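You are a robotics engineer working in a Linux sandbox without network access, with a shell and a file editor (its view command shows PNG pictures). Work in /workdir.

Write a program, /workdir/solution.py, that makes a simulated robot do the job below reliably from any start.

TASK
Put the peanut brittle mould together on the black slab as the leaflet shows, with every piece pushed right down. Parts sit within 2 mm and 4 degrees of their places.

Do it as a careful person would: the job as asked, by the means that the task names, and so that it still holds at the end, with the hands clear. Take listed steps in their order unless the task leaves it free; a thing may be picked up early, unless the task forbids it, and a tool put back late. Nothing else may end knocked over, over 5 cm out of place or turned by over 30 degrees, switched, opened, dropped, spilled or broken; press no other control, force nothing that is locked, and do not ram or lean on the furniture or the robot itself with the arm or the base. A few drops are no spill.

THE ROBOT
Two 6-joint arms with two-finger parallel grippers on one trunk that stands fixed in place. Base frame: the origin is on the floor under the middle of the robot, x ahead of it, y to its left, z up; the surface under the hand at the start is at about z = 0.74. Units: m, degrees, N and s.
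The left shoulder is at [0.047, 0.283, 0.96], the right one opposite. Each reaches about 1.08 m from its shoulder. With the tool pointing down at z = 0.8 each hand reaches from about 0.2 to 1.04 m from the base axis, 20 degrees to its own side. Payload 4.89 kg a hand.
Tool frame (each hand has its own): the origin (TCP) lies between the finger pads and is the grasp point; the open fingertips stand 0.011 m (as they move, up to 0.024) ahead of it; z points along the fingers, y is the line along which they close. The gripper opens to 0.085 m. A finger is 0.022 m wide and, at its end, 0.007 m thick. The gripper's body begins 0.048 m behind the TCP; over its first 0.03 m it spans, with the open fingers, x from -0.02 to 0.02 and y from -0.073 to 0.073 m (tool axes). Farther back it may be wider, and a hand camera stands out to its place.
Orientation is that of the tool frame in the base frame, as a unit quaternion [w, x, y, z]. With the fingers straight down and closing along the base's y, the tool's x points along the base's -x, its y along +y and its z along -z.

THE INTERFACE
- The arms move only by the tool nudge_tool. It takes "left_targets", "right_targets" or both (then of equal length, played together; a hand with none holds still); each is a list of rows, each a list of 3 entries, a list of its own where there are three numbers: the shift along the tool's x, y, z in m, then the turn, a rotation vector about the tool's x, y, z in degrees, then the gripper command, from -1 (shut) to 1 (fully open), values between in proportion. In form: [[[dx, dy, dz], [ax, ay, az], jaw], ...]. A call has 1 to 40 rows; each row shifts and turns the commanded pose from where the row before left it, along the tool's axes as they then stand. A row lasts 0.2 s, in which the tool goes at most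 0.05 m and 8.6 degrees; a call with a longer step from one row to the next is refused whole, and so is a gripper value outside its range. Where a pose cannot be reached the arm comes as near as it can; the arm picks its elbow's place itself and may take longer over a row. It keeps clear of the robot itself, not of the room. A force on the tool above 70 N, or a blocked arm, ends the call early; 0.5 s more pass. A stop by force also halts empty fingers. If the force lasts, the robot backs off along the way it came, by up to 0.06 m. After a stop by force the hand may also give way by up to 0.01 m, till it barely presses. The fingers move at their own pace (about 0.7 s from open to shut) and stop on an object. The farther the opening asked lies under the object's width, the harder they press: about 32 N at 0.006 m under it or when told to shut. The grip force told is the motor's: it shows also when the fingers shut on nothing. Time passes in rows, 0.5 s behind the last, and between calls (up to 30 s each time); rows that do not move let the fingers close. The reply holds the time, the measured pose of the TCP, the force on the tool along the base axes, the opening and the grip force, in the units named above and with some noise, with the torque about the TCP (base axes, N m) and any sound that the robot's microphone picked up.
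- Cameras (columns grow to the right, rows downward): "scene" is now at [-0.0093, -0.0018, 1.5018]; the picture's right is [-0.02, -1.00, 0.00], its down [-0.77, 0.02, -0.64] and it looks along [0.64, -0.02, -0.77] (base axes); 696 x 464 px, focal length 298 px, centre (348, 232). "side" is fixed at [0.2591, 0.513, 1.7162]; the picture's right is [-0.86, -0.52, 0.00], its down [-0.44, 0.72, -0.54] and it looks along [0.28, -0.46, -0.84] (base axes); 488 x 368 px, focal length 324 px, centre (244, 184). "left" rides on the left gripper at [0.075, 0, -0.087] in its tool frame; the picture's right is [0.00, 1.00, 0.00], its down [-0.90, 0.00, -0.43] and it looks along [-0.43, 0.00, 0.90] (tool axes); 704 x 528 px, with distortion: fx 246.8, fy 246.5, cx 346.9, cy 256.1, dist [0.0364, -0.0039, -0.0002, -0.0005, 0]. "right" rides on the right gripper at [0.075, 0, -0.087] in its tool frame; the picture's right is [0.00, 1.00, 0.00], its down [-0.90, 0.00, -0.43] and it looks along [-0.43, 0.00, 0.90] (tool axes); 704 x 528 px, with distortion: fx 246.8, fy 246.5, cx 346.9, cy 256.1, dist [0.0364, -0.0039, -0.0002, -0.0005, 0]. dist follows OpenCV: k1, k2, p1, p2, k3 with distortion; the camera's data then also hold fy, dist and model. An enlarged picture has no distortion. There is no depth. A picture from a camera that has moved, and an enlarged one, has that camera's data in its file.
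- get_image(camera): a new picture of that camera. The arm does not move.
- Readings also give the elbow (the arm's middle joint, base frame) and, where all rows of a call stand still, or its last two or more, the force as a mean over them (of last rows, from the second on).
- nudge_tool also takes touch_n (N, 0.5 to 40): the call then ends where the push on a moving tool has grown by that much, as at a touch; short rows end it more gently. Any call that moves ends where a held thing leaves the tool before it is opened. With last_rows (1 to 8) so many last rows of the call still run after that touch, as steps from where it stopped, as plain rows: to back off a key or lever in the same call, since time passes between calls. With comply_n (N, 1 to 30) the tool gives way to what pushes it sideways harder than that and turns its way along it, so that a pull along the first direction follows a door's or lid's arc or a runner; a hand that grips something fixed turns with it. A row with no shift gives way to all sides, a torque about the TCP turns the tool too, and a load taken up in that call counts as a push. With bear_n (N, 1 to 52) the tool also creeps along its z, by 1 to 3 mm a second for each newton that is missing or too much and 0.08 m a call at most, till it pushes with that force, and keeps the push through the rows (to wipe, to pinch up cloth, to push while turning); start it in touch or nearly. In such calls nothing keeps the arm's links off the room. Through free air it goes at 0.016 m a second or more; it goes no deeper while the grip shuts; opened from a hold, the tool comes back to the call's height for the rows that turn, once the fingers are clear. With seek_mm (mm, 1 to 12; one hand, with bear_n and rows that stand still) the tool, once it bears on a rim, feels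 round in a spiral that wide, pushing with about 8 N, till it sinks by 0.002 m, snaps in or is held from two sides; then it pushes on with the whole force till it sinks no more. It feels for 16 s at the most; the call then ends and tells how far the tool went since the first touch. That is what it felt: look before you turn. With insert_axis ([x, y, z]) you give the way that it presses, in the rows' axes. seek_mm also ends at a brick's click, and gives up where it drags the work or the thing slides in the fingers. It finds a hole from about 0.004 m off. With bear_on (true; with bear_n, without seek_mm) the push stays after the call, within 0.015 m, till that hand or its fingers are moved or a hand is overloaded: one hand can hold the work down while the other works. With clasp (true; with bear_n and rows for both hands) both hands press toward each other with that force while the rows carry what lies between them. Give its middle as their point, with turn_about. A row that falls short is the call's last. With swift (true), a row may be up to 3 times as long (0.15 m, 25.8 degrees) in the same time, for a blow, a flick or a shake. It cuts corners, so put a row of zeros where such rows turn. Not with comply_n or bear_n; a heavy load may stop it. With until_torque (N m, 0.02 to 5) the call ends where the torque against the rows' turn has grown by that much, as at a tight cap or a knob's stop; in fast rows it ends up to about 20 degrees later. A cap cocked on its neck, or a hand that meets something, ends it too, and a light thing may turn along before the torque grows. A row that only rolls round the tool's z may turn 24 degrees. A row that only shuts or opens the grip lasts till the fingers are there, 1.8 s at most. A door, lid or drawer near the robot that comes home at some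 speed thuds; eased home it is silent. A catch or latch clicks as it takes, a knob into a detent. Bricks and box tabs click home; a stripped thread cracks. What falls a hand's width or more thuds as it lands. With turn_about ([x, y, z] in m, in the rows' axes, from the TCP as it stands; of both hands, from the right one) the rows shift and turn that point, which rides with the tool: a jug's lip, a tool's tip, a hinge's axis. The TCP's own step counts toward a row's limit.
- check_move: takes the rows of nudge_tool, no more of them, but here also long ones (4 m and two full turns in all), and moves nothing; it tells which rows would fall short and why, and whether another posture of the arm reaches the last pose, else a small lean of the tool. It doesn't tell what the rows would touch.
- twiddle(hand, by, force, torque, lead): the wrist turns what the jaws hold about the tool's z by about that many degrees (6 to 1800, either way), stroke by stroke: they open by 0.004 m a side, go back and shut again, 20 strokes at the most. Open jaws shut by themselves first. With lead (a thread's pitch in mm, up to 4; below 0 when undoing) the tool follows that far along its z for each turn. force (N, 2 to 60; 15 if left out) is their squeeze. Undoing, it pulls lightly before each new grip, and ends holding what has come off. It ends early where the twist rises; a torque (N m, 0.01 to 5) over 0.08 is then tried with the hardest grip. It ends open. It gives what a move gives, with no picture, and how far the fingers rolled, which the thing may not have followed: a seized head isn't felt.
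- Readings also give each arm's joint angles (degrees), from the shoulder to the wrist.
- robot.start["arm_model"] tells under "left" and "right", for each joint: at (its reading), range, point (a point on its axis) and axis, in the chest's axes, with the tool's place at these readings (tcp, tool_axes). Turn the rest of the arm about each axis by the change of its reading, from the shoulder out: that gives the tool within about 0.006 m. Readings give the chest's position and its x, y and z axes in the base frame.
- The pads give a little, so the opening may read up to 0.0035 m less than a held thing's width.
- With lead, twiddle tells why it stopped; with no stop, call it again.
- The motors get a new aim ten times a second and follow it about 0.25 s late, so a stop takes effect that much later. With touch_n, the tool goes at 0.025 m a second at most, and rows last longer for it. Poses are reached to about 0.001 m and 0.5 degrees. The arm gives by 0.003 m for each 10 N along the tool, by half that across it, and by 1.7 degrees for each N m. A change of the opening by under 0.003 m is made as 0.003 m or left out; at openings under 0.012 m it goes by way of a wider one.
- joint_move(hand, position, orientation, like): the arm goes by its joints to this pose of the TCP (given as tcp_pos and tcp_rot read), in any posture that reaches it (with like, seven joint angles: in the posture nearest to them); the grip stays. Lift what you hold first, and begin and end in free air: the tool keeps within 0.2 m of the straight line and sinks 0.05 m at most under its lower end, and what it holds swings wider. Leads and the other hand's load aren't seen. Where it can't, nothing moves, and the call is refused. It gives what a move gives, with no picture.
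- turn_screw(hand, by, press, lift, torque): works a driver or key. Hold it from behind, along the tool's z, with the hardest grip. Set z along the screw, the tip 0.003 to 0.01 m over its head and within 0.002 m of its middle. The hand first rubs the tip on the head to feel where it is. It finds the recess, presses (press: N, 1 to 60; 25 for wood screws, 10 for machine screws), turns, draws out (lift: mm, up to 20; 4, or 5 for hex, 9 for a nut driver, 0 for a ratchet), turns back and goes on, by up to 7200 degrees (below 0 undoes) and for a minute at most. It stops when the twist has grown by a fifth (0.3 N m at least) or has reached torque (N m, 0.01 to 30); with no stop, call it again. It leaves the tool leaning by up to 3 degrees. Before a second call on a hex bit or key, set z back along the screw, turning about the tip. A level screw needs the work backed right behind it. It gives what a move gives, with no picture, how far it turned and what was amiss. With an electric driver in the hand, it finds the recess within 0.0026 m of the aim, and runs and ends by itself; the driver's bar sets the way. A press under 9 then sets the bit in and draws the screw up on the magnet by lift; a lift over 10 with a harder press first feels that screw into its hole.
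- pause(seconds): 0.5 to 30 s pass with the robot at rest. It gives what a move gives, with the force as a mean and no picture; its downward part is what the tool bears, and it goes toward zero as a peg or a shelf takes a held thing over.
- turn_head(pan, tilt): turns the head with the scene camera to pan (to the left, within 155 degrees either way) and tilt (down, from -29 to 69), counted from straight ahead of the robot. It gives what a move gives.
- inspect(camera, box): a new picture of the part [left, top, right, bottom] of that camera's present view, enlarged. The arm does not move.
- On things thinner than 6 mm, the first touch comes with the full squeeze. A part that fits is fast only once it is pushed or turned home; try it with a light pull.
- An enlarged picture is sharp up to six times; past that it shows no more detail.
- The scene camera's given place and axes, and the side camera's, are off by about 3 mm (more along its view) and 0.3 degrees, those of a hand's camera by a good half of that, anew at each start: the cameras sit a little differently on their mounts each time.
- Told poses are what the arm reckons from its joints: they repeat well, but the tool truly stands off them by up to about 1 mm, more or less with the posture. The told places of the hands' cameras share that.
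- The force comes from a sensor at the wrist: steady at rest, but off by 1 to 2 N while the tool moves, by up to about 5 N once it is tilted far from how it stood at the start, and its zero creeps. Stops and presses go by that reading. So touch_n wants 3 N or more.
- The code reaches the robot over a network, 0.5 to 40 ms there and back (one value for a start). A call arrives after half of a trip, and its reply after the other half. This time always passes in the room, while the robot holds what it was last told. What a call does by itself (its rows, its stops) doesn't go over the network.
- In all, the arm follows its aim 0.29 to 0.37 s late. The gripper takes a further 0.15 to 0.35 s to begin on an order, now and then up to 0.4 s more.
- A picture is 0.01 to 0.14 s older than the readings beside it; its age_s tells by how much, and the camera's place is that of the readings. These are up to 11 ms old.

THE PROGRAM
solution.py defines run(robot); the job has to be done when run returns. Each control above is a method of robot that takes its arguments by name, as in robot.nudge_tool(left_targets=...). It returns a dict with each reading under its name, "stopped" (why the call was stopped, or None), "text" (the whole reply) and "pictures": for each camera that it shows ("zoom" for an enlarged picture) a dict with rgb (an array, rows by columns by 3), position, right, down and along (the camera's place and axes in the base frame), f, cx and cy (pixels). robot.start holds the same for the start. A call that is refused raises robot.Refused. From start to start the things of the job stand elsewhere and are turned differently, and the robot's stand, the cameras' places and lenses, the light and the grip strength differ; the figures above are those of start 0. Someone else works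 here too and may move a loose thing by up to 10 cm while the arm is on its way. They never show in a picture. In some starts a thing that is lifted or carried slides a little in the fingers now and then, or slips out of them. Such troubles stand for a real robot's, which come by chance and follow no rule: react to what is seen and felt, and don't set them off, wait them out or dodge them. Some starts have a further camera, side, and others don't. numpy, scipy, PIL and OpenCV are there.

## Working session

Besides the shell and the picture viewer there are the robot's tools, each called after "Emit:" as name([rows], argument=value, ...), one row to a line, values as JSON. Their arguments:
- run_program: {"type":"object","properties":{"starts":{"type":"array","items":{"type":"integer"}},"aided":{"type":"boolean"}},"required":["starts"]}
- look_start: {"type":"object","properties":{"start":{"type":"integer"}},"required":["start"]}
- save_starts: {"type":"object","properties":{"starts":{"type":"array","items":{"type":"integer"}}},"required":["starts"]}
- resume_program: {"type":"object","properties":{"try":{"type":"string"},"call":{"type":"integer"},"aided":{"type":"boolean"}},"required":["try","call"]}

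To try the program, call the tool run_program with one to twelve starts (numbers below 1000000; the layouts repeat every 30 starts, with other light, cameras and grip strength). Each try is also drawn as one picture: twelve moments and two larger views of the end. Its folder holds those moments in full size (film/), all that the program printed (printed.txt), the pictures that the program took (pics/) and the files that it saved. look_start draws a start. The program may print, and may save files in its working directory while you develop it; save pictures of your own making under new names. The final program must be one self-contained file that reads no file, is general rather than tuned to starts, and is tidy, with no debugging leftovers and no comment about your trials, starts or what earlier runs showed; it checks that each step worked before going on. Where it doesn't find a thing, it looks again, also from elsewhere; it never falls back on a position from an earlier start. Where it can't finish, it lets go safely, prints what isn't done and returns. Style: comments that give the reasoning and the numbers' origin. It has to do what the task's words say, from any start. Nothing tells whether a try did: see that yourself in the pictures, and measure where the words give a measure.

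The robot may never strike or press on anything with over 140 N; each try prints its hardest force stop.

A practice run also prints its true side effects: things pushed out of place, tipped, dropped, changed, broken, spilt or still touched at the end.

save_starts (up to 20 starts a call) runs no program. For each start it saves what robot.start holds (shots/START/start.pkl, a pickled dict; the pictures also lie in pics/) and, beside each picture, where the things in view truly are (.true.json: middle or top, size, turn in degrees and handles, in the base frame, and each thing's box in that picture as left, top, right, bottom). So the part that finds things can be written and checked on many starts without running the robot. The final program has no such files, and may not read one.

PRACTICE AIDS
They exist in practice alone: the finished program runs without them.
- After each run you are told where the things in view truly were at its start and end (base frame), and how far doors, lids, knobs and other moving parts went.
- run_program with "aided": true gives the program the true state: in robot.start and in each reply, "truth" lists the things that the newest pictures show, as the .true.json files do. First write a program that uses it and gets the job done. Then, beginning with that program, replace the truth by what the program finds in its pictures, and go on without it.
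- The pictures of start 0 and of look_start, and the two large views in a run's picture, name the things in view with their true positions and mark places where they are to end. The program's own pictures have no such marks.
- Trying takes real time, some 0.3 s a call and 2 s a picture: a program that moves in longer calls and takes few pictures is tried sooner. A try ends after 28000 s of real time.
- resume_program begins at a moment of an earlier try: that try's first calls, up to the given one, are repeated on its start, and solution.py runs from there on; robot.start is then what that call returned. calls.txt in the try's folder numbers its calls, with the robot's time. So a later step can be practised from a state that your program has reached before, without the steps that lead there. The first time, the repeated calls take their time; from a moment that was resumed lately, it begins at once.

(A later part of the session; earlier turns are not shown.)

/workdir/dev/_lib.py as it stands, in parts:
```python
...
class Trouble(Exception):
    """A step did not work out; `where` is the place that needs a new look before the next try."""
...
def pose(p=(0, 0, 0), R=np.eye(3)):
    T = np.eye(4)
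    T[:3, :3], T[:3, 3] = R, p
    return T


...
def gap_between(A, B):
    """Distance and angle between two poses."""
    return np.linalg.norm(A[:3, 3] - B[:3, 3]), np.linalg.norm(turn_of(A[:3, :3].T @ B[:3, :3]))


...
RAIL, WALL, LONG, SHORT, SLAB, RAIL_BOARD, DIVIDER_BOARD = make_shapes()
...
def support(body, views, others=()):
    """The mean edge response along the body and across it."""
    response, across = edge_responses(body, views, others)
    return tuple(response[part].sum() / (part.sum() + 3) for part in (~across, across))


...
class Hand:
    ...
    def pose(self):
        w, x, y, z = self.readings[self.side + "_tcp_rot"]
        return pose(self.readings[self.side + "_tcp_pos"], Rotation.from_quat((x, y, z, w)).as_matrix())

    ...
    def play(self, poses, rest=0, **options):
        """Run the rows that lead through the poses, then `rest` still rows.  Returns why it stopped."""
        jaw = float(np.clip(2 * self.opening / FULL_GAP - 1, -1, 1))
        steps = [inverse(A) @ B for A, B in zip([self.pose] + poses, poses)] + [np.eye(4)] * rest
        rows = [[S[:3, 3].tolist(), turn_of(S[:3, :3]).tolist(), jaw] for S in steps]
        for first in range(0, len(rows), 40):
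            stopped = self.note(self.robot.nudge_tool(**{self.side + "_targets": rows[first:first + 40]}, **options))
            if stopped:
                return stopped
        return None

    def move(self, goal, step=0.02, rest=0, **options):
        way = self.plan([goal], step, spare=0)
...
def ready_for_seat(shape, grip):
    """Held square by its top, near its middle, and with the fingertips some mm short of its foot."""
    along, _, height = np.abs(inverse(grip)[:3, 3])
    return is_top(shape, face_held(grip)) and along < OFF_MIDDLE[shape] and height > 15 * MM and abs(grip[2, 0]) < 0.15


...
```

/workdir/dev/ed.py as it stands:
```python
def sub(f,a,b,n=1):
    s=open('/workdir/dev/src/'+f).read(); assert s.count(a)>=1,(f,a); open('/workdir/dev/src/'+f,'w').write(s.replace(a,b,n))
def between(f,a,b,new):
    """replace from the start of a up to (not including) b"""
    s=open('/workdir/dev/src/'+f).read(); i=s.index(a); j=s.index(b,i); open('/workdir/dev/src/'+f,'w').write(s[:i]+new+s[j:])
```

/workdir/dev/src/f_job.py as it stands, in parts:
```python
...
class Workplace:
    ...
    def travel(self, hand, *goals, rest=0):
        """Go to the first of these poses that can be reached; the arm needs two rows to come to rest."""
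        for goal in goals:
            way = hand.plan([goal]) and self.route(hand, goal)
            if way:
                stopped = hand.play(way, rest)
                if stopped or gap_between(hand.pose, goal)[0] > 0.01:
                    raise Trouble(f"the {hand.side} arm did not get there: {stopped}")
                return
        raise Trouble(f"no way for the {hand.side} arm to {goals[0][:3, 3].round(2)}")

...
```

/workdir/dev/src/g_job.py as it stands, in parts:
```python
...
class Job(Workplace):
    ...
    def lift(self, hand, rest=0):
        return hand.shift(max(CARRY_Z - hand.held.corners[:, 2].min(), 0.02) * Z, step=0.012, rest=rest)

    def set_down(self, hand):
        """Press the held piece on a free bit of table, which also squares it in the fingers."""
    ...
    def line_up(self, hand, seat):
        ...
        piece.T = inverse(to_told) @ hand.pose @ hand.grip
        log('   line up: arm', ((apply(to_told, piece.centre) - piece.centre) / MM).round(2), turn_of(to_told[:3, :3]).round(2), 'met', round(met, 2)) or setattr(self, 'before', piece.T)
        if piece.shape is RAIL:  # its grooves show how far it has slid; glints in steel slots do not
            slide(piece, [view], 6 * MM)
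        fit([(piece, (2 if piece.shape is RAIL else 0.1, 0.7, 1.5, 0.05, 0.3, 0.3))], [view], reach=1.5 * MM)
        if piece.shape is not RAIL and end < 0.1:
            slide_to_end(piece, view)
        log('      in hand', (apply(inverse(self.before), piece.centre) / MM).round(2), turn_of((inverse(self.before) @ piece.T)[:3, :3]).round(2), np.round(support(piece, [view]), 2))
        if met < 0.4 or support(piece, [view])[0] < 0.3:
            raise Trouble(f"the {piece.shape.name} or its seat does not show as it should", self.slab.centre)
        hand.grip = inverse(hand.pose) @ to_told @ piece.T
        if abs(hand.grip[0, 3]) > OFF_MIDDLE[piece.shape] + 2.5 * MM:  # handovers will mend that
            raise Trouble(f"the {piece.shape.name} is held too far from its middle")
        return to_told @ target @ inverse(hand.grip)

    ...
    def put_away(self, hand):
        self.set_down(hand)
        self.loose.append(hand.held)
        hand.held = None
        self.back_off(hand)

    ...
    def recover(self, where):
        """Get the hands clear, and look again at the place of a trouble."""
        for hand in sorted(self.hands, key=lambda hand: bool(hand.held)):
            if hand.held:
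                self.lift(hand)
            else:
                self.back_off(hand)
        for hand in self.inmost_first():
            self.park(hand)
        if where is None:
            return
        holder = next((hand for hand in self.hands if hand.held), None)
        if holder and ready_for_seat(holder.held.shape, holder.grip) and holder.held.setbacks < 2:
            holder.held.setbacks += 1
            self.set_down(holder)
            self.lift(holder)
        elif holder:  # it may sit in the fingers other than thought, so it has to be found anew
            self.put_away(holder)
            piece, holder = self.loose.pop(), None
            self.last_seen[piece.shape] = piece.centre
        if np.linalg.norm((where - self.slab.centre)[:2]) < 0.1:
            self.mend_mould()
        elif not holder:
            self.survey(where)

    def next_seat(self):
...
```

```bash
cd /workdir/dev; python3 - <<'E'
from ed import *
sub('g_job.py','''        if met < 0.4 or support(piece, [view])[0] < 0.3:
''','''        along, across = support(piece, [view])  # a rail's grooves give 0.4 and more, if on the right side
        if met < 0.4 or along < 0.3 or (piece.shape is RAIL and across < 0.2):
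''')
between('g_job.py','''        if where is None:
            return
        holder''','''        if np.linalg.norm((where - self.slab.centre)''','''        holder = next((hand for hand in self.hands if hand.held), None)
        if holder:
            piece = holder.held
            piece.setbacks += 1
            if piece.setbacks > 2 or not (where is None or ready_for_seat(piece.shape, holder.grip)):
                self.put_away(holder)  # it may sit in the fingers other than thought, so it is found anew
                self.loose.remove(piece)
                self.last_seen[piece.shape], holder = piece.centre, None
            elif where is not None:
                self.set_down(holder)
                self.lift(holder)
        if where is None:
            return
''')
sub('f_job.py','''                if stopped or gap_between(hand.pose, goal)[0] > 0.01:
                    raise Trouble(f"the {hand.side} arm did not get there: {stopped}")
''','''                if stopped:
                    raise Trouble(f"the {hand.side} arm has met something: {stopped}", hand.pose[:3, 3])
                if gap_between(hand.pose, goal)[0] > 0.01:
                    raise Trouble(f"the {hand.side} arm fell short of {goal[:3, 3].round(2)}")
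''')
E
grep -h TROUBLE runs/../../runs/05[3-5]*/log.txt 2>/dev/null | head -0; cd /workdir; grep -h TROUBLE runs/05[0-5]*/log.txt | sed 's/^\[[0-9]*\] //; s/[0-9.-]\+//g' | cut -c1-110 | sort | uniq -c | sort -rn; sed -n 90,175p runs/055_start71/log.txt | cut -c1-170 | grep -v enter
```

```text
     33 TROUBLE dropped on purpose
     26 TROUBLE no way for the left arm to [  ]
     13 TROUBLE no short divider can be got hold of
     12 TROUBLE no short divider can be seen
     12 TROUBLE no rail can be got hold of
     11 TROUBLE no long divider can be got hold of
      6 TROUBLE a short divider slipped out of the fingers
      3 TROUBLE the rail is not where it was
      2 TROUBLE the end wall does not come free
      2 TROUBLE a rail slipped out of the fingers
      2 TROUBLE a long divider slipped out of the fingers
      1 TROUBLE the short divider is not where it was
      1 TROUBLE the short divider is not right down
      1 TROUBLE the right arm did not get there: stopped in row  (right hand): the held thing left the tool; the comma
      1 TROUBLE the fingertips do not find the short divider
      1 TROUBLE the fingers did not get the short divider
      1 TROUBLE the end wall is not right down
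      1 TROUBLE no way for the right arm to [    ]
      1 TROUBLE no end wall can be seen
      1 TROUBLE a end wall slipped out of the fingers
[148]    measure [148] end wall      [529.   99.  835.1] yaw -179.51 pitch -1.59 roll  45.57 moved [-0.2 -0.   0. ] [0.76 0.51 0.92]
[151]    shut 0.0099 [0.0004 0.0003 0.0189]
[156]    line up: arm [ 0.52 -1.23 -0.83] [-0.14  0.08 -0.05] met 0.63
[156]       in hand [-1.    0.33  1.13] [-0.   -0.04 -0.05] [0.71 0.34]
[159]    landed [  0.    6.  -26.5] [-0.14 -0.22 -0.03] true [28, 56] e5:56 
[171]    pushed to 5.6 [-1.6, 2.5, 22.3] true [20, 56] e4:56 
[172]    pushed to 5.5 [-1.9, 3.2, 21.4] true [20, 56] e4:56 
[173]    pushed to 5.4 [-2.1, 3.0, 21.7] true [20, 57] e4:56 
[181]    pressed 3 1.2 -5.9
[185]    pressed 3 -5.9 -5.4
[186] TROUBLE the end wall is not right down
[191] slab slab          [654.9  99.4 749. ] yaw  -90.25 pitch  0.00 roll  -0.00 [0.87 0.69]
[197]    found end wall      [636.3  -6.  763.3] yaw   90.65 pitch  0.35 roll -89.84 10.1
[197] mould [0.83 0.81] r(0.3 0.0|0.57) r(0.6 0.0|0.71) e(4.4 0.0|0.29)
[197]    TRUE [0.653, 0.099] r0(1 0 0 t0) r1(0 0 0 t0) e2(-2 -2 23 t4) e3(-2 -17 -9 t90)
[200]    pressed 2 23.4 23.4
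[203]    pressed 2 23.4 20.3
[206]    pressed 2 20.1 19.8
[210]    pressed 2 24.9 24.9
[213]    pressed 2 25.1 25.2
[216]    pressed 2 25.0 25.0
[220]    pressed 2 14.8 7.8
[223]    pressed 2 7.6 7.6
[226]    pressed 2 7.6 7.5
[233]    found end wall      [655.5 210.5 786.2] yaw -178.07 pitch -12.76 roll   0.31 9.1
[233] choose left end wall      [655.5 210.5 786.2] yaw -178.07 pitch -12.76 roll   0.31 cost 1.6 hold [ 0.  0. 19.] [ 0.  0. -1.] 0.026 False
[236]    measure [236] end wall      [653.5 211.1 787. ] yaw -178.13 pitch -12.52 roll   0.29 moved [ 1.7 -0.7  1.2] [0.78 0.5  0.95]
[238]    measure [238] end wall      [653.  211.1 787. ] yaw -178.13 pitch -12.56 roll   0.29 moved [ 0.5 -0.   0.1] [0.83 0.43 0.95]
[241]    shut 0.0099 [0.0004 0.0002 0.0193]
[243]    hold 1 right [246] sank 0.1 [  2.8  -1.4 -44.1] 2
[247]    weight [ 4.7 -4.1  7.8]
[248] TROUBLE the end wall does not come free
[252]       STOP t 608.2 stopped in row 6 (right hand): the held thing left the tool; the commanded pose is now the measured one
[260] board rail board    [649.4 379.6 745. ] yaw  -87.48 pitch  0.00 roll   0.00 [0.67 0.67]
[260]    gone long divider  [652.6 306.1 761.3] yaw -177.45 pitch  0.12 roll -179.59 0.0
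[260]    found end wall      [654.7 212.  798. ] yaw    2.72 pitch 24.34 roll  -0.88 7.9
[260]    found long divider  [653.1 306.3 761.2] yaw -177.53 pitch  0.03 roll  -0.15 5.6
[260] choose left end wall      [654.7 212.  798. ] yaw    2.72 pitch 24.34 roll  -0.88 cost 6.9 hold [ 0.  0. 19.] [ 0.  0. -1.] 0.026 False
[262]    measure [262] end wall      [653.5 211.7 799.4] yaw    2.69 pitch 24.38 roll  -0.86 moved [-0.5 -0.3  1.8] [0.79 0.45 0.94]
[264]    measure [264] end wall      [653.3 211.5 799.5] yaw    2.69 pitch 24.42 roll  -0.85 moved [-0.2 -0.2  0.2] [0.77 0.55 0.93]
[267]    shut 0.0099 [-0.0005  0.0002  0.0186]
[269]    hold 1 right [272] sank 0.3 [  2.1   0.8 -44.2] 2
[273]       STOP t 655.7 stopped in row 7 (right hand): the force on the tool passed its limit at 70 N (the readings are from after the
[273]    weight [-1.4 -0.6  0.5]
[274] TROUBLE the end wall does not come free
[292]    found end wall      [658.6 212.3 801.8] yaw    3.15 pitch 24.84 roll  -1.45 8.7
[292] choose right end wall      [636.4  -5.9 763.6] yaw   90.62 pitch  0.38 roll -89.94 cost 6.9 hold [ 46. -21.   0.] [0. 1. 0.] 0.044 False
[295]    measure [295] end wall      [636.3  -6.8 762.9] yaw   90.57 pitch -0.13 roll -89.96 moved [-0.9  0.7  0.1] [0.79 0.71 0.95]
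[297]    measure [297] end wall      [636.3  -6.5 762.8] yaw   90.56 pitch -0.20 roll -89.96 moved [ 0.3  0.  -0. ] [0.78 0.75 0.95]
[300]    shut 0.0281 [-0.0457 -0.0003  0.0211]
[301]    weight [ 0.1 -0.4  1.1]
[301] hand over right [-0. -1. -0.] 0.046 yaws -180 0
[304]    measure [304] end wall      [526.5  98.6 836.6] yaw    0.09 pitch  1.72 roll -45.00 moved [ 1.5  1.1 -3.1] [0.75 0.66 0.93]
[306]    measure [306] end wall      [526.7  98.7 836.8] yaw    0.02 pitch  1.61 roll -45.01 moved [ 0.2 -0.   0.1] [0.72 0.54 0.92]
[309]    shut 0.0099 [-0.0001  0.0005  0.0186]
[312] TROUBLE no way for the left arm to [0.67 0.21 0.84]
[314] TROUBLE no way for the left arm to [0.67 0.21 0.84]
[315] TROUBLE no way for the left arm to [0.67 0.21 0.84]
[316] TROUBLE no way for the left arm to [0.67 0.21 0.84]
[318] TROUBLE no way for the left arm to [0.67 0.21 0.84]
[319] TROUBLE no way for the left arm to [0.67 0.21 0.84]
[320] TROUBLE no way for the left arm to [0.67 0.21 0.84]
[322] TROUBLE no way for the left arm to [0.67 0.21 0.84]
[323] TROUBLE no way for the left arm to [0.67 0.21 0.84]
[324] TROUBLE no way for the left arm to [0.67 0.21 0.84]
[326] TROUBLE no way for the left arm to [0.67 0.21 0.84]
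[327] TROUBLE no way for the left arm to [0.67 0.21 0.84]
[328] TROUBLE no way for the left arm to [0.67 0.21 0.84]
[330] TROUBLE no way for the left arm to [0.67 0.21 0.84]
[331] TROUBLE no way for the left arm to [0.67 0.21 0.84]
[332] TROUBLE no way for the left arm to [0.67 0.21 0.84]
[336]    set down [ 0.  -0.   2.7]
[339] real 1059 cpu 51 sim 783.6
```

```bash
cd /workdir; python3 dev/build.py; python3 -c "import ast;ast.parse(open('solution.py').read())"; cat dev/sum.sh; cat dev/build.py
```

```text
2045 lines
#!/bin/bash
# sum.sh NNN : troubles and the last truth of each start of a run
cd /workdir; for d in runs/$1*; do echo "== $d $(grep -h real $d/log.txt | cut -d' ' -f2-) enters: $(awk '/landed/{if(n)printf "%d ",n;n=0}/ enter /{n++}END{print n}' $d/log.txt)"; grep -E "TROUB|Trace|Error" $d/log.txt | cut -c1-130 | head -${2:-12}; grep TRUE $d/log.txt | tail -1 | cut -d' ' -f5-; done
"""build.py [extra.py]: development build; build.py final: strips the log/keep lines and the hook"""
import glob,sys,re
src=''.join(open(f).read() for f in sorted(glob.glob('/workdir/dev/src/*.py')))
if sys.argv[1:]==['final']:
    src=''.join(l for l in src.splitlines(True) if not re.match(r'\s*(log|keep)\(',l))
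else:
    src+=''.join(open('/workdir/dev/'+f).read() for f in sys.argv[1:])+open('/workdir/dev/hook.py').read()
compile(src,'solution.py','exec'); open('/workdir/solution.py','w').write(src); print(len(src.splitlines()),'lines')
```

Emit:
run_program(starts=[71,72,73,74,75,76,77,78,79,90,91,92], aided=true)

```text
start 71: the program ran to its end; ended at 1335 s after 576 calls; force stops 0; side effects: none; picture: runs/056_start71/film.png
truly, at the start (base frame, m): stone slab middle [0.653, 0.099, 0.759], turned -90.0 degrees; grooved rail middle [0.653, 0.504, 0.76], turned -161.0 degrees; grooved rail middle [0.647, 0.396, 0.764], turned -177.0 degrees; long divider middle [0.649, 0.348, 0.764], turned 3.0 degrees; long divider middle [0.651, 0.304, 0.764], turned 3.0 degrees; end wall middle [0.747, -0.246, 0.754], turned 97.0 degrees; end wall middle [0.54, -0.417, 0.745], turned 16.0 degrees; short divider middle [0.625, -0.125, 0.764], turned 0.0 degrees; short divider middle [0.625, -0.164, 0.764], turned 0.0 degrees; short divider middle [0.625, -0.203, 0.764], turned 0.0 degrees; short divider middle [0.625, -0.242, 0.764], turned 0.0 degrees; short divider middle [0.625, -0.281, 0.764], turned 0.0 degrees; rail board middle [0.648, 0.378, 0.75], turned -87.0 degrees; divider board middle [0.625, -0.245, 0.75], turned -90.0 degrees; leaflet middle [0.922, 0.047, 0.873], turned -90.0 degrees
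truly, at the end (base frame, m): stone slab middle [0.655, 0.1, 0.759], turned -90.0 degrees; grooved rail middle [0.582, 0.1, 0.772], turned 90.0 degrees; grooved rail middle [0.729, 0.1, 0.772], turned -90.0 degrees; long divider middle [0.635, 0.1, 0.772], turned 90.0 degrees; long divider middle [0.677, 0.1, 0.772], turned 90.0 degrees; end wall middle [0.656, 0.208, 0.772], turned -180.0 degrees; end wall middle [0.656, -0.008, 0.772], turned 180.0 degrees; short divider middle [0.656, 0.17, 0.772], turned 0.0 degrees; short divider middle [0.656, 0.135, 0.772], turned 0.0 degrees; short divider middle [0.656, 0.1, 0.772], turned 0.0 degrees; short divider middle [0.656, 0.065, 0.772], turned 0.0 degrees; short divider middle [0.656, 0.03, 0.772], turned 0.0 degrees; napkin middle [0.406, -0.629, 0.755], its own corners [[0.432, -0.604, 0.74], [0.476, -0.664, 0.759], [0.418, -0.76, 0.741], [0.295, -0.539, 0.741]], 38% lying open; rail board middle [0.648, 0.379, 0.75], turned -87.0 degrees; divider board middle [0.625, -0.245, 0.75], turned -90.0 degrees

start 72: the program ran to its end; ended at 1172 s after 500 calls; force stops 0; side effects: none; picture: runs/056_start72/film.png
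truly, at the start (base frame, m): stone slab middle [0.639, 0.132, 0.759], turned -85.0 degrees; grooved rail middle [0.651, 0.584, 0.76], turned 45.0 degrees; grooved rail middle [0.65, 0.438, 0.764], turned 175.0 degrees; long divider middle [0.646, 0.39, 0.764], turned -5.0 degrees; long divider middle [0.642, 0.346, 0.764], turned -5.0 degrees; end wall middle [0.529, -0.266, 0.754], turned 90.0 degrees; end wall middle [0.62, -0.382, 0.76], turned -77.0 degrees; short divider middle [0.625, -0.075, 0.764], turned 0.0 degrees; short divider middle [0.625, -0.114, 0.764], turned 0.0 degrees; short divider middle [0.625, -0.153, 0.764], turned 0.0 degrees; short divider middle [0.625, -0.192, 0.764], turned 0.0 degrees; short divider middle [0.625, -0.231, 0.764], turned 0.0 degrees; rail board middle [0.648, 0.42, 0.75], turned -95.0 degrees; divider board middle [0.625, -0.195, 0.75], turned -90.0 degrees; leaflet middle [0.92, 0.13, 0.873], turned -90.0 degrees
truly, at the end (base frame, m): stone slab middle [0.64, 0.132, 0.759], turned -85.0 degrees; grooved rail middle [0.568, 0.126, 0.772], turned 95.0 degrees; grooved rail middle [0.713, 0.138, 0.772], turned -85.0 degrees; long divider middle [0.619, 0.131, 0.772], turned -85.0 degrees; long divider middle [0.662, 0.134, 0.772], turned -85.0 degrees; end wall middle [0.632, 0.24, 0.772], turned 5.0 degrees; end wall middle [0.649, 0.025, 0.772], turned 4.0 degrees; short divider middle [0.635, 0.202, 0.772], turned 5.0 degrees; short divider middle [0.638, 0.167, 0.772], turned 4.0 degrees; short divider middle [0.641, 0.133, 0.772], turned 5.0 degrees; short divider middle [0.644, 0.098, 0.772], turned 4.0 degrees; short divider middle [0.647, 0.063, 0.772], turned 5.0 degrees; napkin middle [0.406, -0.579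, 0.755], its own corners [[0.432, -0.554, 0.74], [0.476, -0.614, 0.759], [0.418, -0.71, 0.741], [0.295, -0.489, 0.741]], 38% lying open; rail board middle [0.648, 0.42, 0.75], turned -95.0 degrees; divider board middle [0.625, -0.197, 0.75], turned -90.0 degrees

start 73: the program ran to its end; ended at 1272 s after 567 calls; force stops 0; side effects: none; picture: runs/056_start73/film.png
truly, at the start (base frame, m): stone slab middle [0.579, 0.024, 0.759], turned -95.0 degrees; grooved rail middle [0.637, 0.485, 0.754], turned -172.0 degrees; grooved rail middle [0.588, 0.338, 0.764], turned 178.0 degrees; long divider middle [0.586, 0.29, 0.764], turned -2.0 degrees; long divider middle [0.584, 0.246, 0.764], turned -2.0 degrees; end wall middle [0.515, -0.48, 0.754], turned -151.0 degrees; end wall middle [0.679, -0.448, 0.754], turned -128.0 degrees; short divider middle [0.594, -0.171, 0.764], turned 0.0 degrees; short divider middle [0.594, -0.21, 0.764], turned 0.0 degrees; short divider middle [0.594, -0.249, 0.764], turned 0.0 degrees; short divider middle [0.594, -0.288, 0.764], turned 0.0 degrees; short divider middle [0.594, -0.327, 0.764], turned 0.0 degrees; divider board middle [0.594, -0.291, 0.75], turned -90.0 degrees; rail board middle [0.587, 0.32, 0.75], turned -92.0 degrees; leaflet middle [0.858, 0.062, 0.873], turned -90.0 degrees
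truly, at the end (base frame, m): stone slab middle [0.581, 0.025, 0.759], turned -95.0 degrees; grooved rail middle [0.508, 0.031, 0.772], turned 85.0 degrees; grooved rail middle [0.654, 0.018, 0.772], turned -95.0 degrees; long divider middle [0.56, 0.026, 0.772], turned 85.0 degrees; long divider middle [0.602, 0.023, 0.772], turned 85.0 degrees; end wall middle [0.572, -0.083, 0.772], turned 175.0 degrees; end wall middle [0.591, 0.132, 0.772], turned 175.0 degrees; short divider middle [0.587, 0.094, 0.772], turned -5.0 degrees; short divider middle [0.584, 0.059, 0.772], turned -5.0 degrees; short divider middle [0.581, 0.025, 0.772], turned -5.0 degrees; short divider middle [0.578, -0.01, 0.772], turned -5.0 degrees; short divider middle [0.575, -0.045, 0.772], turned -5.0 degrees; rail board middle [0.587, 0.321, 0.75], turned -92.0 degrees; napkin middle [0.357, -0.679, 0.755], its own corners [[0.382, -0.654, 0.74], [0.426, -0.714, 0.759], [0.369, -0.81, 0.741], [0.245, -0.589, 0.741]], 38% lying open; divider board middle [0.594, -0.289, 0.75], turned -90.0 degrees

start 74: the program ran to its end; ended at 1208 s after 527 calls; force stops 0; side effects: none; picture: runs/056_start74/film.png
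truly, at the start (base frame, m): stone slab middle [0.645, 0.082, 0.759], turned -98.0 degrees; grooved rail middle [0.712, 0.518, 0.751], turned -179.0 degrees; grooved rail middle [0.69, 0.405, 0.764], turned -173.0 degrees; long divider middle [0.696, 0.357, 0.764], turned 7.0 degrees; long divider middle [0.701, 0.313, 0.764], turned 7.0 degrees; end wall middle [0.777, -0.331, 0.754], turned -83.0 degrees; end wall middle [0.633, -0.42, 0.745], turned 17.0 degrees; short divider middle [0.675, -0.125, 0.764], turned 0.0 degrees; short divider middle [0.675, -0.164, 0.764], turned 0.0 degrees; short divider middle [0.675, -0.203, 0.764], turned 0.0 degrees; short divider middle [0.675, -0.242, 0.764], turned 0.0 degrees; short divider middle [0.675, -0.281, 0.764], turned 0.0 degrees; divider board middle [0.675, -0.245, 0.75], turned -90.0 degrees; rail board middle [0.692, 0.387, 0.75], turned -83.0 degrees; napkin middle [0.457, -0.629, 0.755], its own corners [[0.482, -0.604, 0.74], [0.526, -0.664, 0.759], [0.469, -0.76, 0.741], [0.345, -0.539, 0.741]], 38% lying open
truly, at the end (base frame, m): stone slab middle [0.646, 0.082, 0.759], turned -98.0 degrees; grooved rail middle [0.574, 0.092, 0.772], turned -98.0 degrees; grooved rail middle [0.719, 0.072, 0.772], turned -98.0 degrees; long divider middle [0.626, 0.085, 0.772], turned 82.0 degrees; long divider middle [0.668, 0.079, 0.772], turned 82.0 degrees; end wall middle [0.662, 0.189, 0.772], turned -8.0 degrees; end wall middle [0.632, -0.025, 0.772], turned 172.0 degrees; short divider middle [0.657, 0.151, 0.772], turned -8.0 degrees; short divider middle [0.652, 0.117, 0.772], turned -8.0 degrees; short divider middle [0.647, 0.082, 0.772], turned -8.0 degrees; short divider middle [0.642, 0.048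, 0.772], turned -8.0 degrees; short divider middle [0.637, 0.013, 0.772], turned -8.0 degrees; napkin middle [0.457, -0.629, 0.755], its own corners [[0.482, -0.604, 0.74], [0.526, -0.664, 0.759], [0.469, -0.76, 0.741], [0.345, -0.539, 0.741]], 38% lying open; rail board middle [0.692, 0.385, 0.75], turned -83.0 degrees; divider board middle [0.675, -0.241, 0.75], turned -90.0 degrees

start 75: the program ran to its end; ended at 1181 s after 531 calls; force stops 0; side effects: none; picture: runs/056_start75/film.png
truly, at the start (base frame, m): stone slab middle [0.573, -0.019, 0.759], turned -92.0 degrees; grooved rail middle [0.658, 0.385, 0.762], turned 11.0 degrees; grooved rail middle [0.603, 0.296, 0.764], turned 170.0 degrees; long divider middle [0.594, 0.249, 0.764], turned -10.0 degrees; long divider middle [0.587, 0.206, 0.764], turned -10.0 degrees; end wall middle [0.577, -0.41, 0.764], turned 0.0 degrees; end wall middle [0.56, -0.512, 0.76], turned 65.0 degrees; short divider middle [0.577, -0.213, 0.764], turned 0.0 degrees; short divider middle [0.577, -0.252, 0.764], turned 0.0 degrees; short divider middle [0.577, -0.291, 0.764], turned 0.0 degrees; short divider middle [0.577, -0.33, 0.764], turned 0.0 degrees; short divider middle [0.577, -0.369, 0.764], turned 0.0 degrees; divider board middle [0.577, -0.333, 0.75], turned -90.0 degrees; rail board middle [0.6, 0.279, 0.75], turned -100.0 degrees; leaflet middle [0.87, -0.02, 0.873], turned -90.0 degrees
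truly, at the end (base frame, m): stone slab middle [0.574, -0.019, 0.759], turned -92.0 degrees; grooved rail middle [0.501, -0.016, 0.772], turned 88.0 degrees; grooved rail middle [0.647, -0.021, 0.772], turned -92.0 degrees; long divider middle [0.553, -0.018, 0.772], turned 88.0 degrees; long divider middle [0.595, -0.019, 0.772], turned 88.0 degrees; end wall middle [0.578, 0.09, 0.772], turned -2.0 degrees; end wall middle [0.571, -0.126, 0.772], turned -2.0 degrees; short divider middle [0.577, 0.052, 0.772], turned -2.0 degrees; short divider middle [0.576, 0.017, 0.772], turned -2.0 degrees; short divider middle [0.575, -0.018, 0.772], turned -2.0 degrees; short divider middle [0.573, -0.053, 0.772], turned -2.0 degrees; short divider middle [0.572, -0.088, 0.772], turned -2.0 degrees; rail board middle [0.6, 0.279, 0.75], turned -100.0 degrees; napkin middle [0.356, -0.729, 0.755], its own corners [[0.382, -0.704, 0.74], [0.426, -0.764, 0.759], [0.368, -0.86, 0.741], [0.245, -0.639, 0.741]], 38% lying open; divider board middle [0.577, -0.331, 0.75], turned -90.0 degrees

start 76: the program ran to its end; ended at 1166 s after 514 calls; force stops 0; side effects: none; picture: runs/056_start76/film.png
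truly, at the start (base frame, m): stone slab middle [0.65, 0.134, 0.759], turned -88.0 degrees; grooved rail middle [0.698, 0.555, 0.754], turned -3.0 degrees; grooved rail middle [0.665, 0.438, 0.764], turned 180.0 degrees; long divider middle [0.665, 0.39, 0.764], turned 0.0 degrees; long divider middle [0.665, 0.346, 0.764], turned 0.0 degrees; end wall middle [0.621, -0.33, 0.764], turned 1.0 degrees; end wall middle [0.581, -0.39, 0.754], turned 170.0 degrees; short divider middle [0.637, -0.07, 0.764], turned 6.0 degrees; short divider middle [0.641, -0.109, 0.764], turned 6.0 degrees; short divider middle [0.645, -0.148, 0.764], turned 6.0 degrees; short divider middle [0.65, -0.187, 0.764], turned 6.0 degrees; short divider middle [0.654, -0.225, 0.764], turned 6.0 degrees; divider board middle [0.65, -0.19, 0.75], turned -84.0 degrees; rail board middle [0.665, 0.42, 0.75], turned -90.0 degrees
truly, at the end (base frame, m): stone slab middle [0.651, 0.134, 0.759], turned -88.0 degrees; grooved rail middle [0.579, 0.132, 0.772], turned 92.0 degrees; grooved rail middle [0.724, 0.137, 0.772], turned -88.0 degrees; long divider middle [0.631, 0.134, 0.772], turned -88.0 degrees; long divider middle [0.673, 0.136, 0.772], turned -88.0 degrees; end wall middle [0.656, 0.027, 0.772], turned 2.0 degrees; end wall middle [0.647, 0.243, 0.772], turned -178.0 degrees; short divider middle [0.649, 0.205, 0.772], turned 2.0 degrees; short divider middle [0.65, 0.17, 0.772], turned 2.0 degrees; short divider middle [0.652, 0.135, 0.772], turned 2.0 degrees; short divider middle [0.653, 0.1, 0.772], turned 2.0 degrees; short divider middle [0.655, 0.065, 0.772], turned 2.0 degrees; napkin middle [0.406, -0.579, 0.755], its own corners [[0.432, -0.554, 0.74], [0.476, -0.614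, 0.759], [0.418, -0.71, 0.741], [0.295, -0.489, 0.741]], 38% lying open; rail board middle [0.665, 0.42, 0.75], turned -90.0 degrees; divider board middle [0.65, -0.188, 0.75], turned -84.0 degrees

start 77: the program ran to its end; ended at 1434 s after 630 calls; force stops 0; side effects: none; picture: runs/056_start77/film.png
truly, at the start (base frame, m): stone slab middle [0.551, 0.137, 0.759], turned -93.0 degrees; grooved rail middle [0.547, 0.58, 0.761], turned -143.0 degrees; grooved rail middle [0.595, 0.448, 0.764], turned 177.0 degrees; long divider middle [0.593, 0.401, 0.764], turned -3.0 degrees; long divider middle [0.591, 0.357, 0.764], turned -3.0 degrees; end wall middle [0.585, -0.385, 0.754], turned 176.0 degrees; end wall middle [0.462, -0.315, 0.745], turned -98.0 degrees; short divider middle [0.57, -0.066, 0.764], turned 1.0 degrees; short divider middle [0.571, -0.105, 0.764], turned 1.0 degrees; short divider middle [0.572, -0.144, 0.764], turned 1.0 degrees; short divider middle [0.573, -0.183, 0.764], turned 1.0 degrees; short divider middle [0.574, -0.222, 0.764], turned 1.0 degrees; divider board middle [0.573, -0.186, 0.75], turned -89.0 degrees; rail board middle [0.594, 0.43, 0.75], turned -93.0 degrees; leaflet middle [0.869, 0.091, 0.873], turned -89.0 degrees
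truly, at the end (base frame, m): stone slab middle [0.553, 0.138, 0.759], turned -93.0 degrees; grooved rail middle [0.48, 0.141, 0.772], turned 87.0 degrees; grooved rail middle [0.626, 0.134, 0.772], turned -93.0 degrees; long divider middle [0.532, 0.139, 0.772], turned 87.0 degrees; long divider middle [0.574, 0.137, 0.772], turned 87.0 degrees; end wall middle [0.558, 0.246, 0.772], turned 177.0 degrees; end wall middle [0.548, 0.03, 0.772], turned 177.0 degrees; short divider middle [0.557, 0.208, 0.772], turned -3.0 degrees; short divider middle [0.555, 0.173, 0.772], turned -3.0 degrees; short divider middle [0.554, 0.138, 0.772], turned -3.0 degrees; short divider middle [0.55, 0.068, 0.772], turned -3.0 degrees; short divider middle [0.552, 0.103, 0.772], turned -3.0 degrees; rail board middle [0.594, 0.431, 0.75], turned -93.0 degrees; napkin middle [0.356, -0.579, 0.755], its own corners [[0.382, -0.554, 0.74], [0.426, -0.614, 0.759], [0.368, -0.71, 0.741], [0.245, -0.489, 0.741]], 38% lying open; divider board middle [0.573, -0.19, 0.75], turned -89.0 degrees

start 78: the program ran to its end; ended at 1179 s after 525 calls; force stops 0; side effects: none; picture: runs/056_start78/film.png
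truly, at the start (base frame, m): stone slab middle [0.625, 0.125, 0.759], turned -83.0 degrees; grooved rail middle [0.597, 0.579, 0.761], turned 151.0 degrees; grooved rail middle [0.644, 0.46, 0.764], turned -169.0 degrees; long divider middle [0.653, 0.413, 0.764], turned 11.0 degrees; long divider middle [0.661, 0.369, 0.764], turned 11.0 degrees; end wall middle [0.625, -0.272, 0.764], turned 0.0 degrees; end wall middle [0.609, -0.389, 0.76], turned -85.0 degrees; short divider middle [0.625, -0.075, 0.764], turned 0.0 degrees; short divider middle [0.625, -0.114, 0.764], turned 0.0 degrees; short divider middle [0.625, -0.153, 0.764], turned 0.0 degrees; short divider middle [0.625, -0.192, 0.764], turned 0.0 degrees; short divider middle [0.625, -0.231, 0.764], turned 0.0 degrees; divider board middle [0.625, -0.195, 0.75], turned -90.0 degrees; rail board middle [0.647, 0.442, 0.75], turned -79.0 degrees; leaflet middle [0.92, 0.13, 0.873], turned -90.0 degrees
truly, at the end (base frame, m): stone slab middle [0.626, 0.126, 0.759], turned -83.0 degrees; grooved rail middle [0.554, 0.118, 0.772], turned -83.0 degrees; grooved rail middle [0.699, 0.135, 0.772], turned -83.0 degrees; long divider middle [0.605, 0.124, 0.772], turned -83.0 degrees; long divider middle [0.647, 0.129, 0.772], turned -83.0 degrees; end wall middle [0.613, 0.234, 0.772], turned 7.0 degrees; end wall middle [0.639, 0.019, 0.772], turned 7.0 degrees; short divider middle [0.618, 0.196, 0.772], turned 7.0 degrees; short divider middle [0.622, 0.161, 0.772], turned 7.0 degrees; short divider middle [0.626, 0.126, 0.772], turned 7.0 degrees; short divider middle [0.63, 0.092, 0.772], turned 7.0 degrees; short divider middle [0.634, 0.057, 0.772], turned 7.0 degrees; napkin middle [0.406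, -0.579, 0.755], its own corners [[0.432, -0.554, 0.74], [0.476, -0.614, 0.759], [0.418, -0.71, 0.741], [0.295, -0.489, 0.741]], 38% lying open; rail board middle [0.647, 0.443, 0.75], turned -79.0 degrees; divider board middle [0.625, -0.196, 0.75], turned -90.0 degrees

start 79: the program ran to its end; ended at 1312 s after 582 calls; force stops 1, the hardest at 70 N; side effects: none; picture: runs/056_start79/film.png
truly, at the start (base frame, m): stone slab middle [0.647, 0.041, 0.759], turned -97.0 degrees; grooved rail middle [0.693, 0.455, 0.761], turned -24.0 degrees; grooved rail middle [0.682, 0.348, 0.764], turned -179.0 degrees; long divider middle [0.683, 0.3, 0.764], turned 1.0 degrees; long divider middle [0.683, 0.256, 0.764], turned 1.0 degrees; end wall middle [0.671, -0.366, 0.764], turned 0.0 degrees; end wall middle [0.721, -0.451, 0.754], turned -174.0 degrees; short divider middle [0.671, -0.169, 0.764], turned 0.0 degrees; short divider middle [0.671, -0.208, 0.764], turned 0.0 degrees; short divider middle [0.671, -0.247, 0.764], turned 0.0 degrees; short divider middle [0.671, -0.286, 0.764], turned 0.0 degrees; short divider middle [0.671, -0.325, 0.764], turned 0.0 degrees; rail board middle [0.682, 0.33, 0.75], turned -89.0 degrees; divider board middle [0.671, -0.289, 0.75], turned -90.0 degrees; leaflet middle [0.963, 0.049, 0.873], turned -89.0 degrees
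truly, at the end (base frame, m): stone slab middle [0.649, 0.041, 0.759], turned -97.0 degrees; grooved rail middle [0.577, 0.051, 0.772], turned 83.0 degrees; grooved rail middle [0.722, 0.032, 0.772], turned -97.0 degrees; long divider middle [0.628, 0.044, 0.772], turned 83.0 degrees; long divider middle [0.67, 0.039, 0.772], turned 83.0 degrees; end wall middle [0.663, 0.149, 0.772], turned -7.0 degrees; end wall middle [0.636, -0.066, 0.772], turned 173.0 degrees; short divider middle [0.658, 0.111, 0.772], turned -7.0 degrees; short divider middle [0.654, 0.076, 0.772], turned -8.0 degrees; short divider middle [0.649, 0.042, 0.772], turned -7.0 degrees; short divider middle [0.645, 0.007, 0.772], turned -7.0 degrees; short divider middle [0.641, -0.028, 0.772], turned -7.0 degrees; napkin middle [0.457, -0.679, 0.755], its own corners [[0.482, -0.654, 0.74], [0.526, -0.714, 0.759], [0.469, -0.81, 0.741], [0.345, -0.589, 0.741]], 38% lying open; rail board middle [0.682, 0.331, 0.75], turned -90.0 degrees; divider board middle [0.671, -0.286, 0.75], turned -90.0 degrees

start 90: the program ran to its end; ended at 1463 s after 654 calls; force stops 0; side effects: none; picture: runs/056_start90/film.png
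truly, at the start (base frame, m): stone slab middle [0.603, 0.045, 0.759], turned -88.0 degrees; grooved rail middle [0.663, 0.458, 0.76], turned -18.0 degrees; grooved rail middle [0.651, 0.349, 0.764], turned 179.0 degrees; long divider middle [0.649, 0.301, 0.764], turned -1.0 degrees; long divider middle [0.648, 0.257, 0.764], turned -1.0 degrees; end wall middle [0.637, -0.372, 0.764], turned -8.0 degrees; end wall middle [0.588, -0.479, 0.759], turned 44.0 degrees; short divider middle [0.664, -0.177, 0.764], turned -8.0 degrees; short divider middle [0.659, -0.216, 0.764], turned -8.0 degrees; short divider middle [0.653, -0.254, 0.764], turned -8.0 degrees; short divider middle [0.648, -0.293, 0.764], turned -8.0 degrees; short divider middle [0.642, -0.331, 0.764], turned -8.0 degrees; divider board middle [0.647, -0.296, 0.75], turned -98.0 degrees; rail board middle [0.65, 0.331, 0.75], turned -91.0 degrees; napkin middle [0.407, -0.679, 0.755], its own corners [[0.432, -0.654, 0.74], [0.476, -0.714, 0.759], [0.419, -0.81, 0.741], [0.295, -0.589, 0.741]], 38% lying open
truly, at the end (base frame, m): stone slab middle [0.606, 0.045, 0.759], turned -88.0 degrees; grooved rail middle [0.533, 0.043, 0.772], turned 92.0 degrees; grooved rail middle [0.679, 0.049, 0.772], turned -88.0 degrees; long divider middle [0.585, 0.045, 0.772], turned -88.0 degrees; long divider middle [0.627, 0.047, 0.772], turned -88.0 degrees; end wall middle [0.602, 0.154, 0.772], turned 3.0 degrees; end wall middle [0.611, -0.062, 0.772], turned 2.0 degrees; short divider middle [0.605, 0.081, 0.772], turned 3.0 degrees; short divider middle [0.603, 0.116, 0.772], turned 2.0 degrees; short divider middle [0.606, 0.046, 0.772], turned 2.0 degrees; short divider middle [0.608, 0.011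, 0.772], turned 2.0 degrees; short divider middle [0.609, -0.024, 0.772], turned 2.0 degrees; napkin middle [0.407, -0.679, 0.755], its own corners [[0.432, -0.654, 0.74], [0.476, -0.714, 0.759], [0.419, -0.81, 0.741], [0.295, -0.589, 0.741]], 38% lying open; rail board middle [0.65, 0.332, 0.75], turned -91.0 degrees; divider board middle [0.648, -0.29, 0.75], turned -98.0 degrees

start 91: the program ran to its end; ended at 1271 s after 572 calls; force stops 0; side effects: none; picture: runs/056_start91/film.png
truly, at the start (base frame, m): stone slab middle [0.562, 0.095, 0.759], turned -94.0 degrees; grooved rail middle [0.607, 0.446, 0.764], turned -1.0 degrees; grooved rail middle [0.606, 0.394, 0.764], turned 179.0 degrees; long divider middle [0.605, 0.346, 0.764], turned -1.0 degrees; long divider middle [0.604, 0.302, 0.764], turned -1.0 degrees; end wall middle [0.572, -0.429, 0.745], turned -134.0 degrees; end wall middle [0.64, -0.393, 0.762], turned 84.0 degrees; short divider middle [0.597, -0.108, 0.764], turned -5.0 degrees; short divider middle [0.594, -0.147, 0.764], turned -5.0 degrees; short divider middle [0.591, -0.186, 0.764], turned -5.0 degrees; short divider middle [0.587, -0.225, 0.764], turned -5.0 degrees; short divider middle [0.584, -0.264, 0.764], turned -5.0 degrees; rail board middle [0.605, 0.376, 0.75], turned -91.0 degrees; divider board middle [0.587, -0.228, 0.75], turned -95.0 degrees; leaflet middle [0.87, 0.08, 0.873], turned -90.0 degrees
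truly, at the end (base frame, m): stone slab middle [0.563, 0.096, 0.759], turned -94.0 degrees; grooved rail middle [0.49, 0.101, 0.772], turned 86.0 degrees; grooved rail middle [0.636, 0.091, 0.772], turned -94.0 degrees; long divider middle [0.542, 0.097, 0.772], turned 86.0 degrees; long divider middle [0.584, 0.095, 0.772], turned 86.0 degrees; end wall middle [0.556, -0.012, 0.772], turned -4.0 degrees; end wall middle [0.57, 0.204, 0.772], turned -4.0 degrees; short divider middle [0.568, 0.166, 0.772], turned -4.0 degrees; short divider middle [0.566, 0.131, 0.772], turned -4.0 degrees; short divider middle [0.563, 0.096, 0.772], turned -4.0 degrees; short divider middle [0.561, 0.061, 0.772], turned -3.0 degrees; short divider middle [0.559, 0.026, 0.772], turned -3.0 degrees; rail board middle [0.605, 0.376, 0.75], turned -91.0 degrees; napkin middle [0.356, -0.629, 0.755], its own corners [[0.382, -0.604, 0.74], [0.426, -0.664, 0.759], [0.368, -0.76, 0.741], [0.245, -0.539, 0.741]], 38% lying open; divider board middle [0.588, -0.222, 0.75], turned -95.0 degrees

start 92: the program ran to its end; ended at 1161 s after 502 calls; force stops 0; side effects: none; picture: runs/056_start92/film.png
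truly, at the start (base frame, m): stone slab middle [0.609, 0.121, 0.759], turned -91.0 degrees; grooved rail middle [0.626, 0.526, 0.762], turned 165.0 degrees; grooved rail middle [0.632, 0.432, 0.764], turned -175.0 degrees; long divider middle [0.636, 0.384, 0.764], turned 5.0 degrees; long divider middle [0.639, 0.34, 0.764], turned 5.0 degrees; end wall middle [0.729, -0.352, 0.745], turned -129.0 degrees; end wall middle [0.572, -0.388, 0.754], turned 136.0 degrees; short divider middle [0.628, -0.075, 0.764], turned 2.0 degrees; short divider middle [0.629, -0.114, 0.764], turned 2.0 degrees; short divider middle [0.631, -0.153, 0.764], turned 2.0 degrees; short divider middle [0.633, -0.192, 0.764], turned 2.0 degrees; short divider middle [0.634, -0.231, 0.764], turned 2.0 degrees; divider board middle [0.633, -0.195, 0.75], turned -88.0 degrees; rail board middle [0.633, 0.414, 0.75], turned -85.0 degrees; leaflet middle [0.92, 0.13, 0.873], turned -90.0 degrees; napkin middle [0.407, -0.579, 0.755], its own corners [[0.432, -0.554, 0.74], [0.476, -0.614, 0.759], [0.419, -0.71, 0.741], [0.295, -0.489, 0.741]], 38% lying open
truly, at the end (base frame, m): stone slab middle [0.61, 0.121, 0.759], turned -91.0 degrees; grooved rail middle [0.538, 0.122, 0.772], turned 89.0 degrees; grooved rail middle [0.684, 0.12, 0.772], turned -91.0 degrees; long divider middle [0.59, 0.121, 0.772], turned 89.0 degrees; long divider middle [0.632, 0.121, 0.772], turned 89.0 degrees; end wall middle [0.61, 0.013, 0.772], turned -1.0 degrees; end wall middle [0.612, 0.229, 0.772], turned 179.0 degrees; short divider middle [0.612, 0.191, 0.772], turned -1.0 degrees; short divider middle [0.611, 0.156, 0.772], turned -1.0 degrees; short divider middle [0.611, 0.121, 0.772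], turned -1.0 degrees; short divider middle [0.611, 0.086, 0.772], turned -1.0 degrees; short divider middle [0.61, 0.051, 0.772], turned -1.0 degrees; napkin middle [0.407, -0.579, 0.755], its own corners [[0.432, -0.554, 0.74], [0.476, -0.614, 0.759], [0.419, -0.71, 0.741], [0.295, -0.489, 0.741]], 38% lying open; rail board middle [0.633, 0.414, 0.75], turned -85.0 degrees; divider board middle [0.633, -0.192, 0.75], turned -88.0 degrees
```

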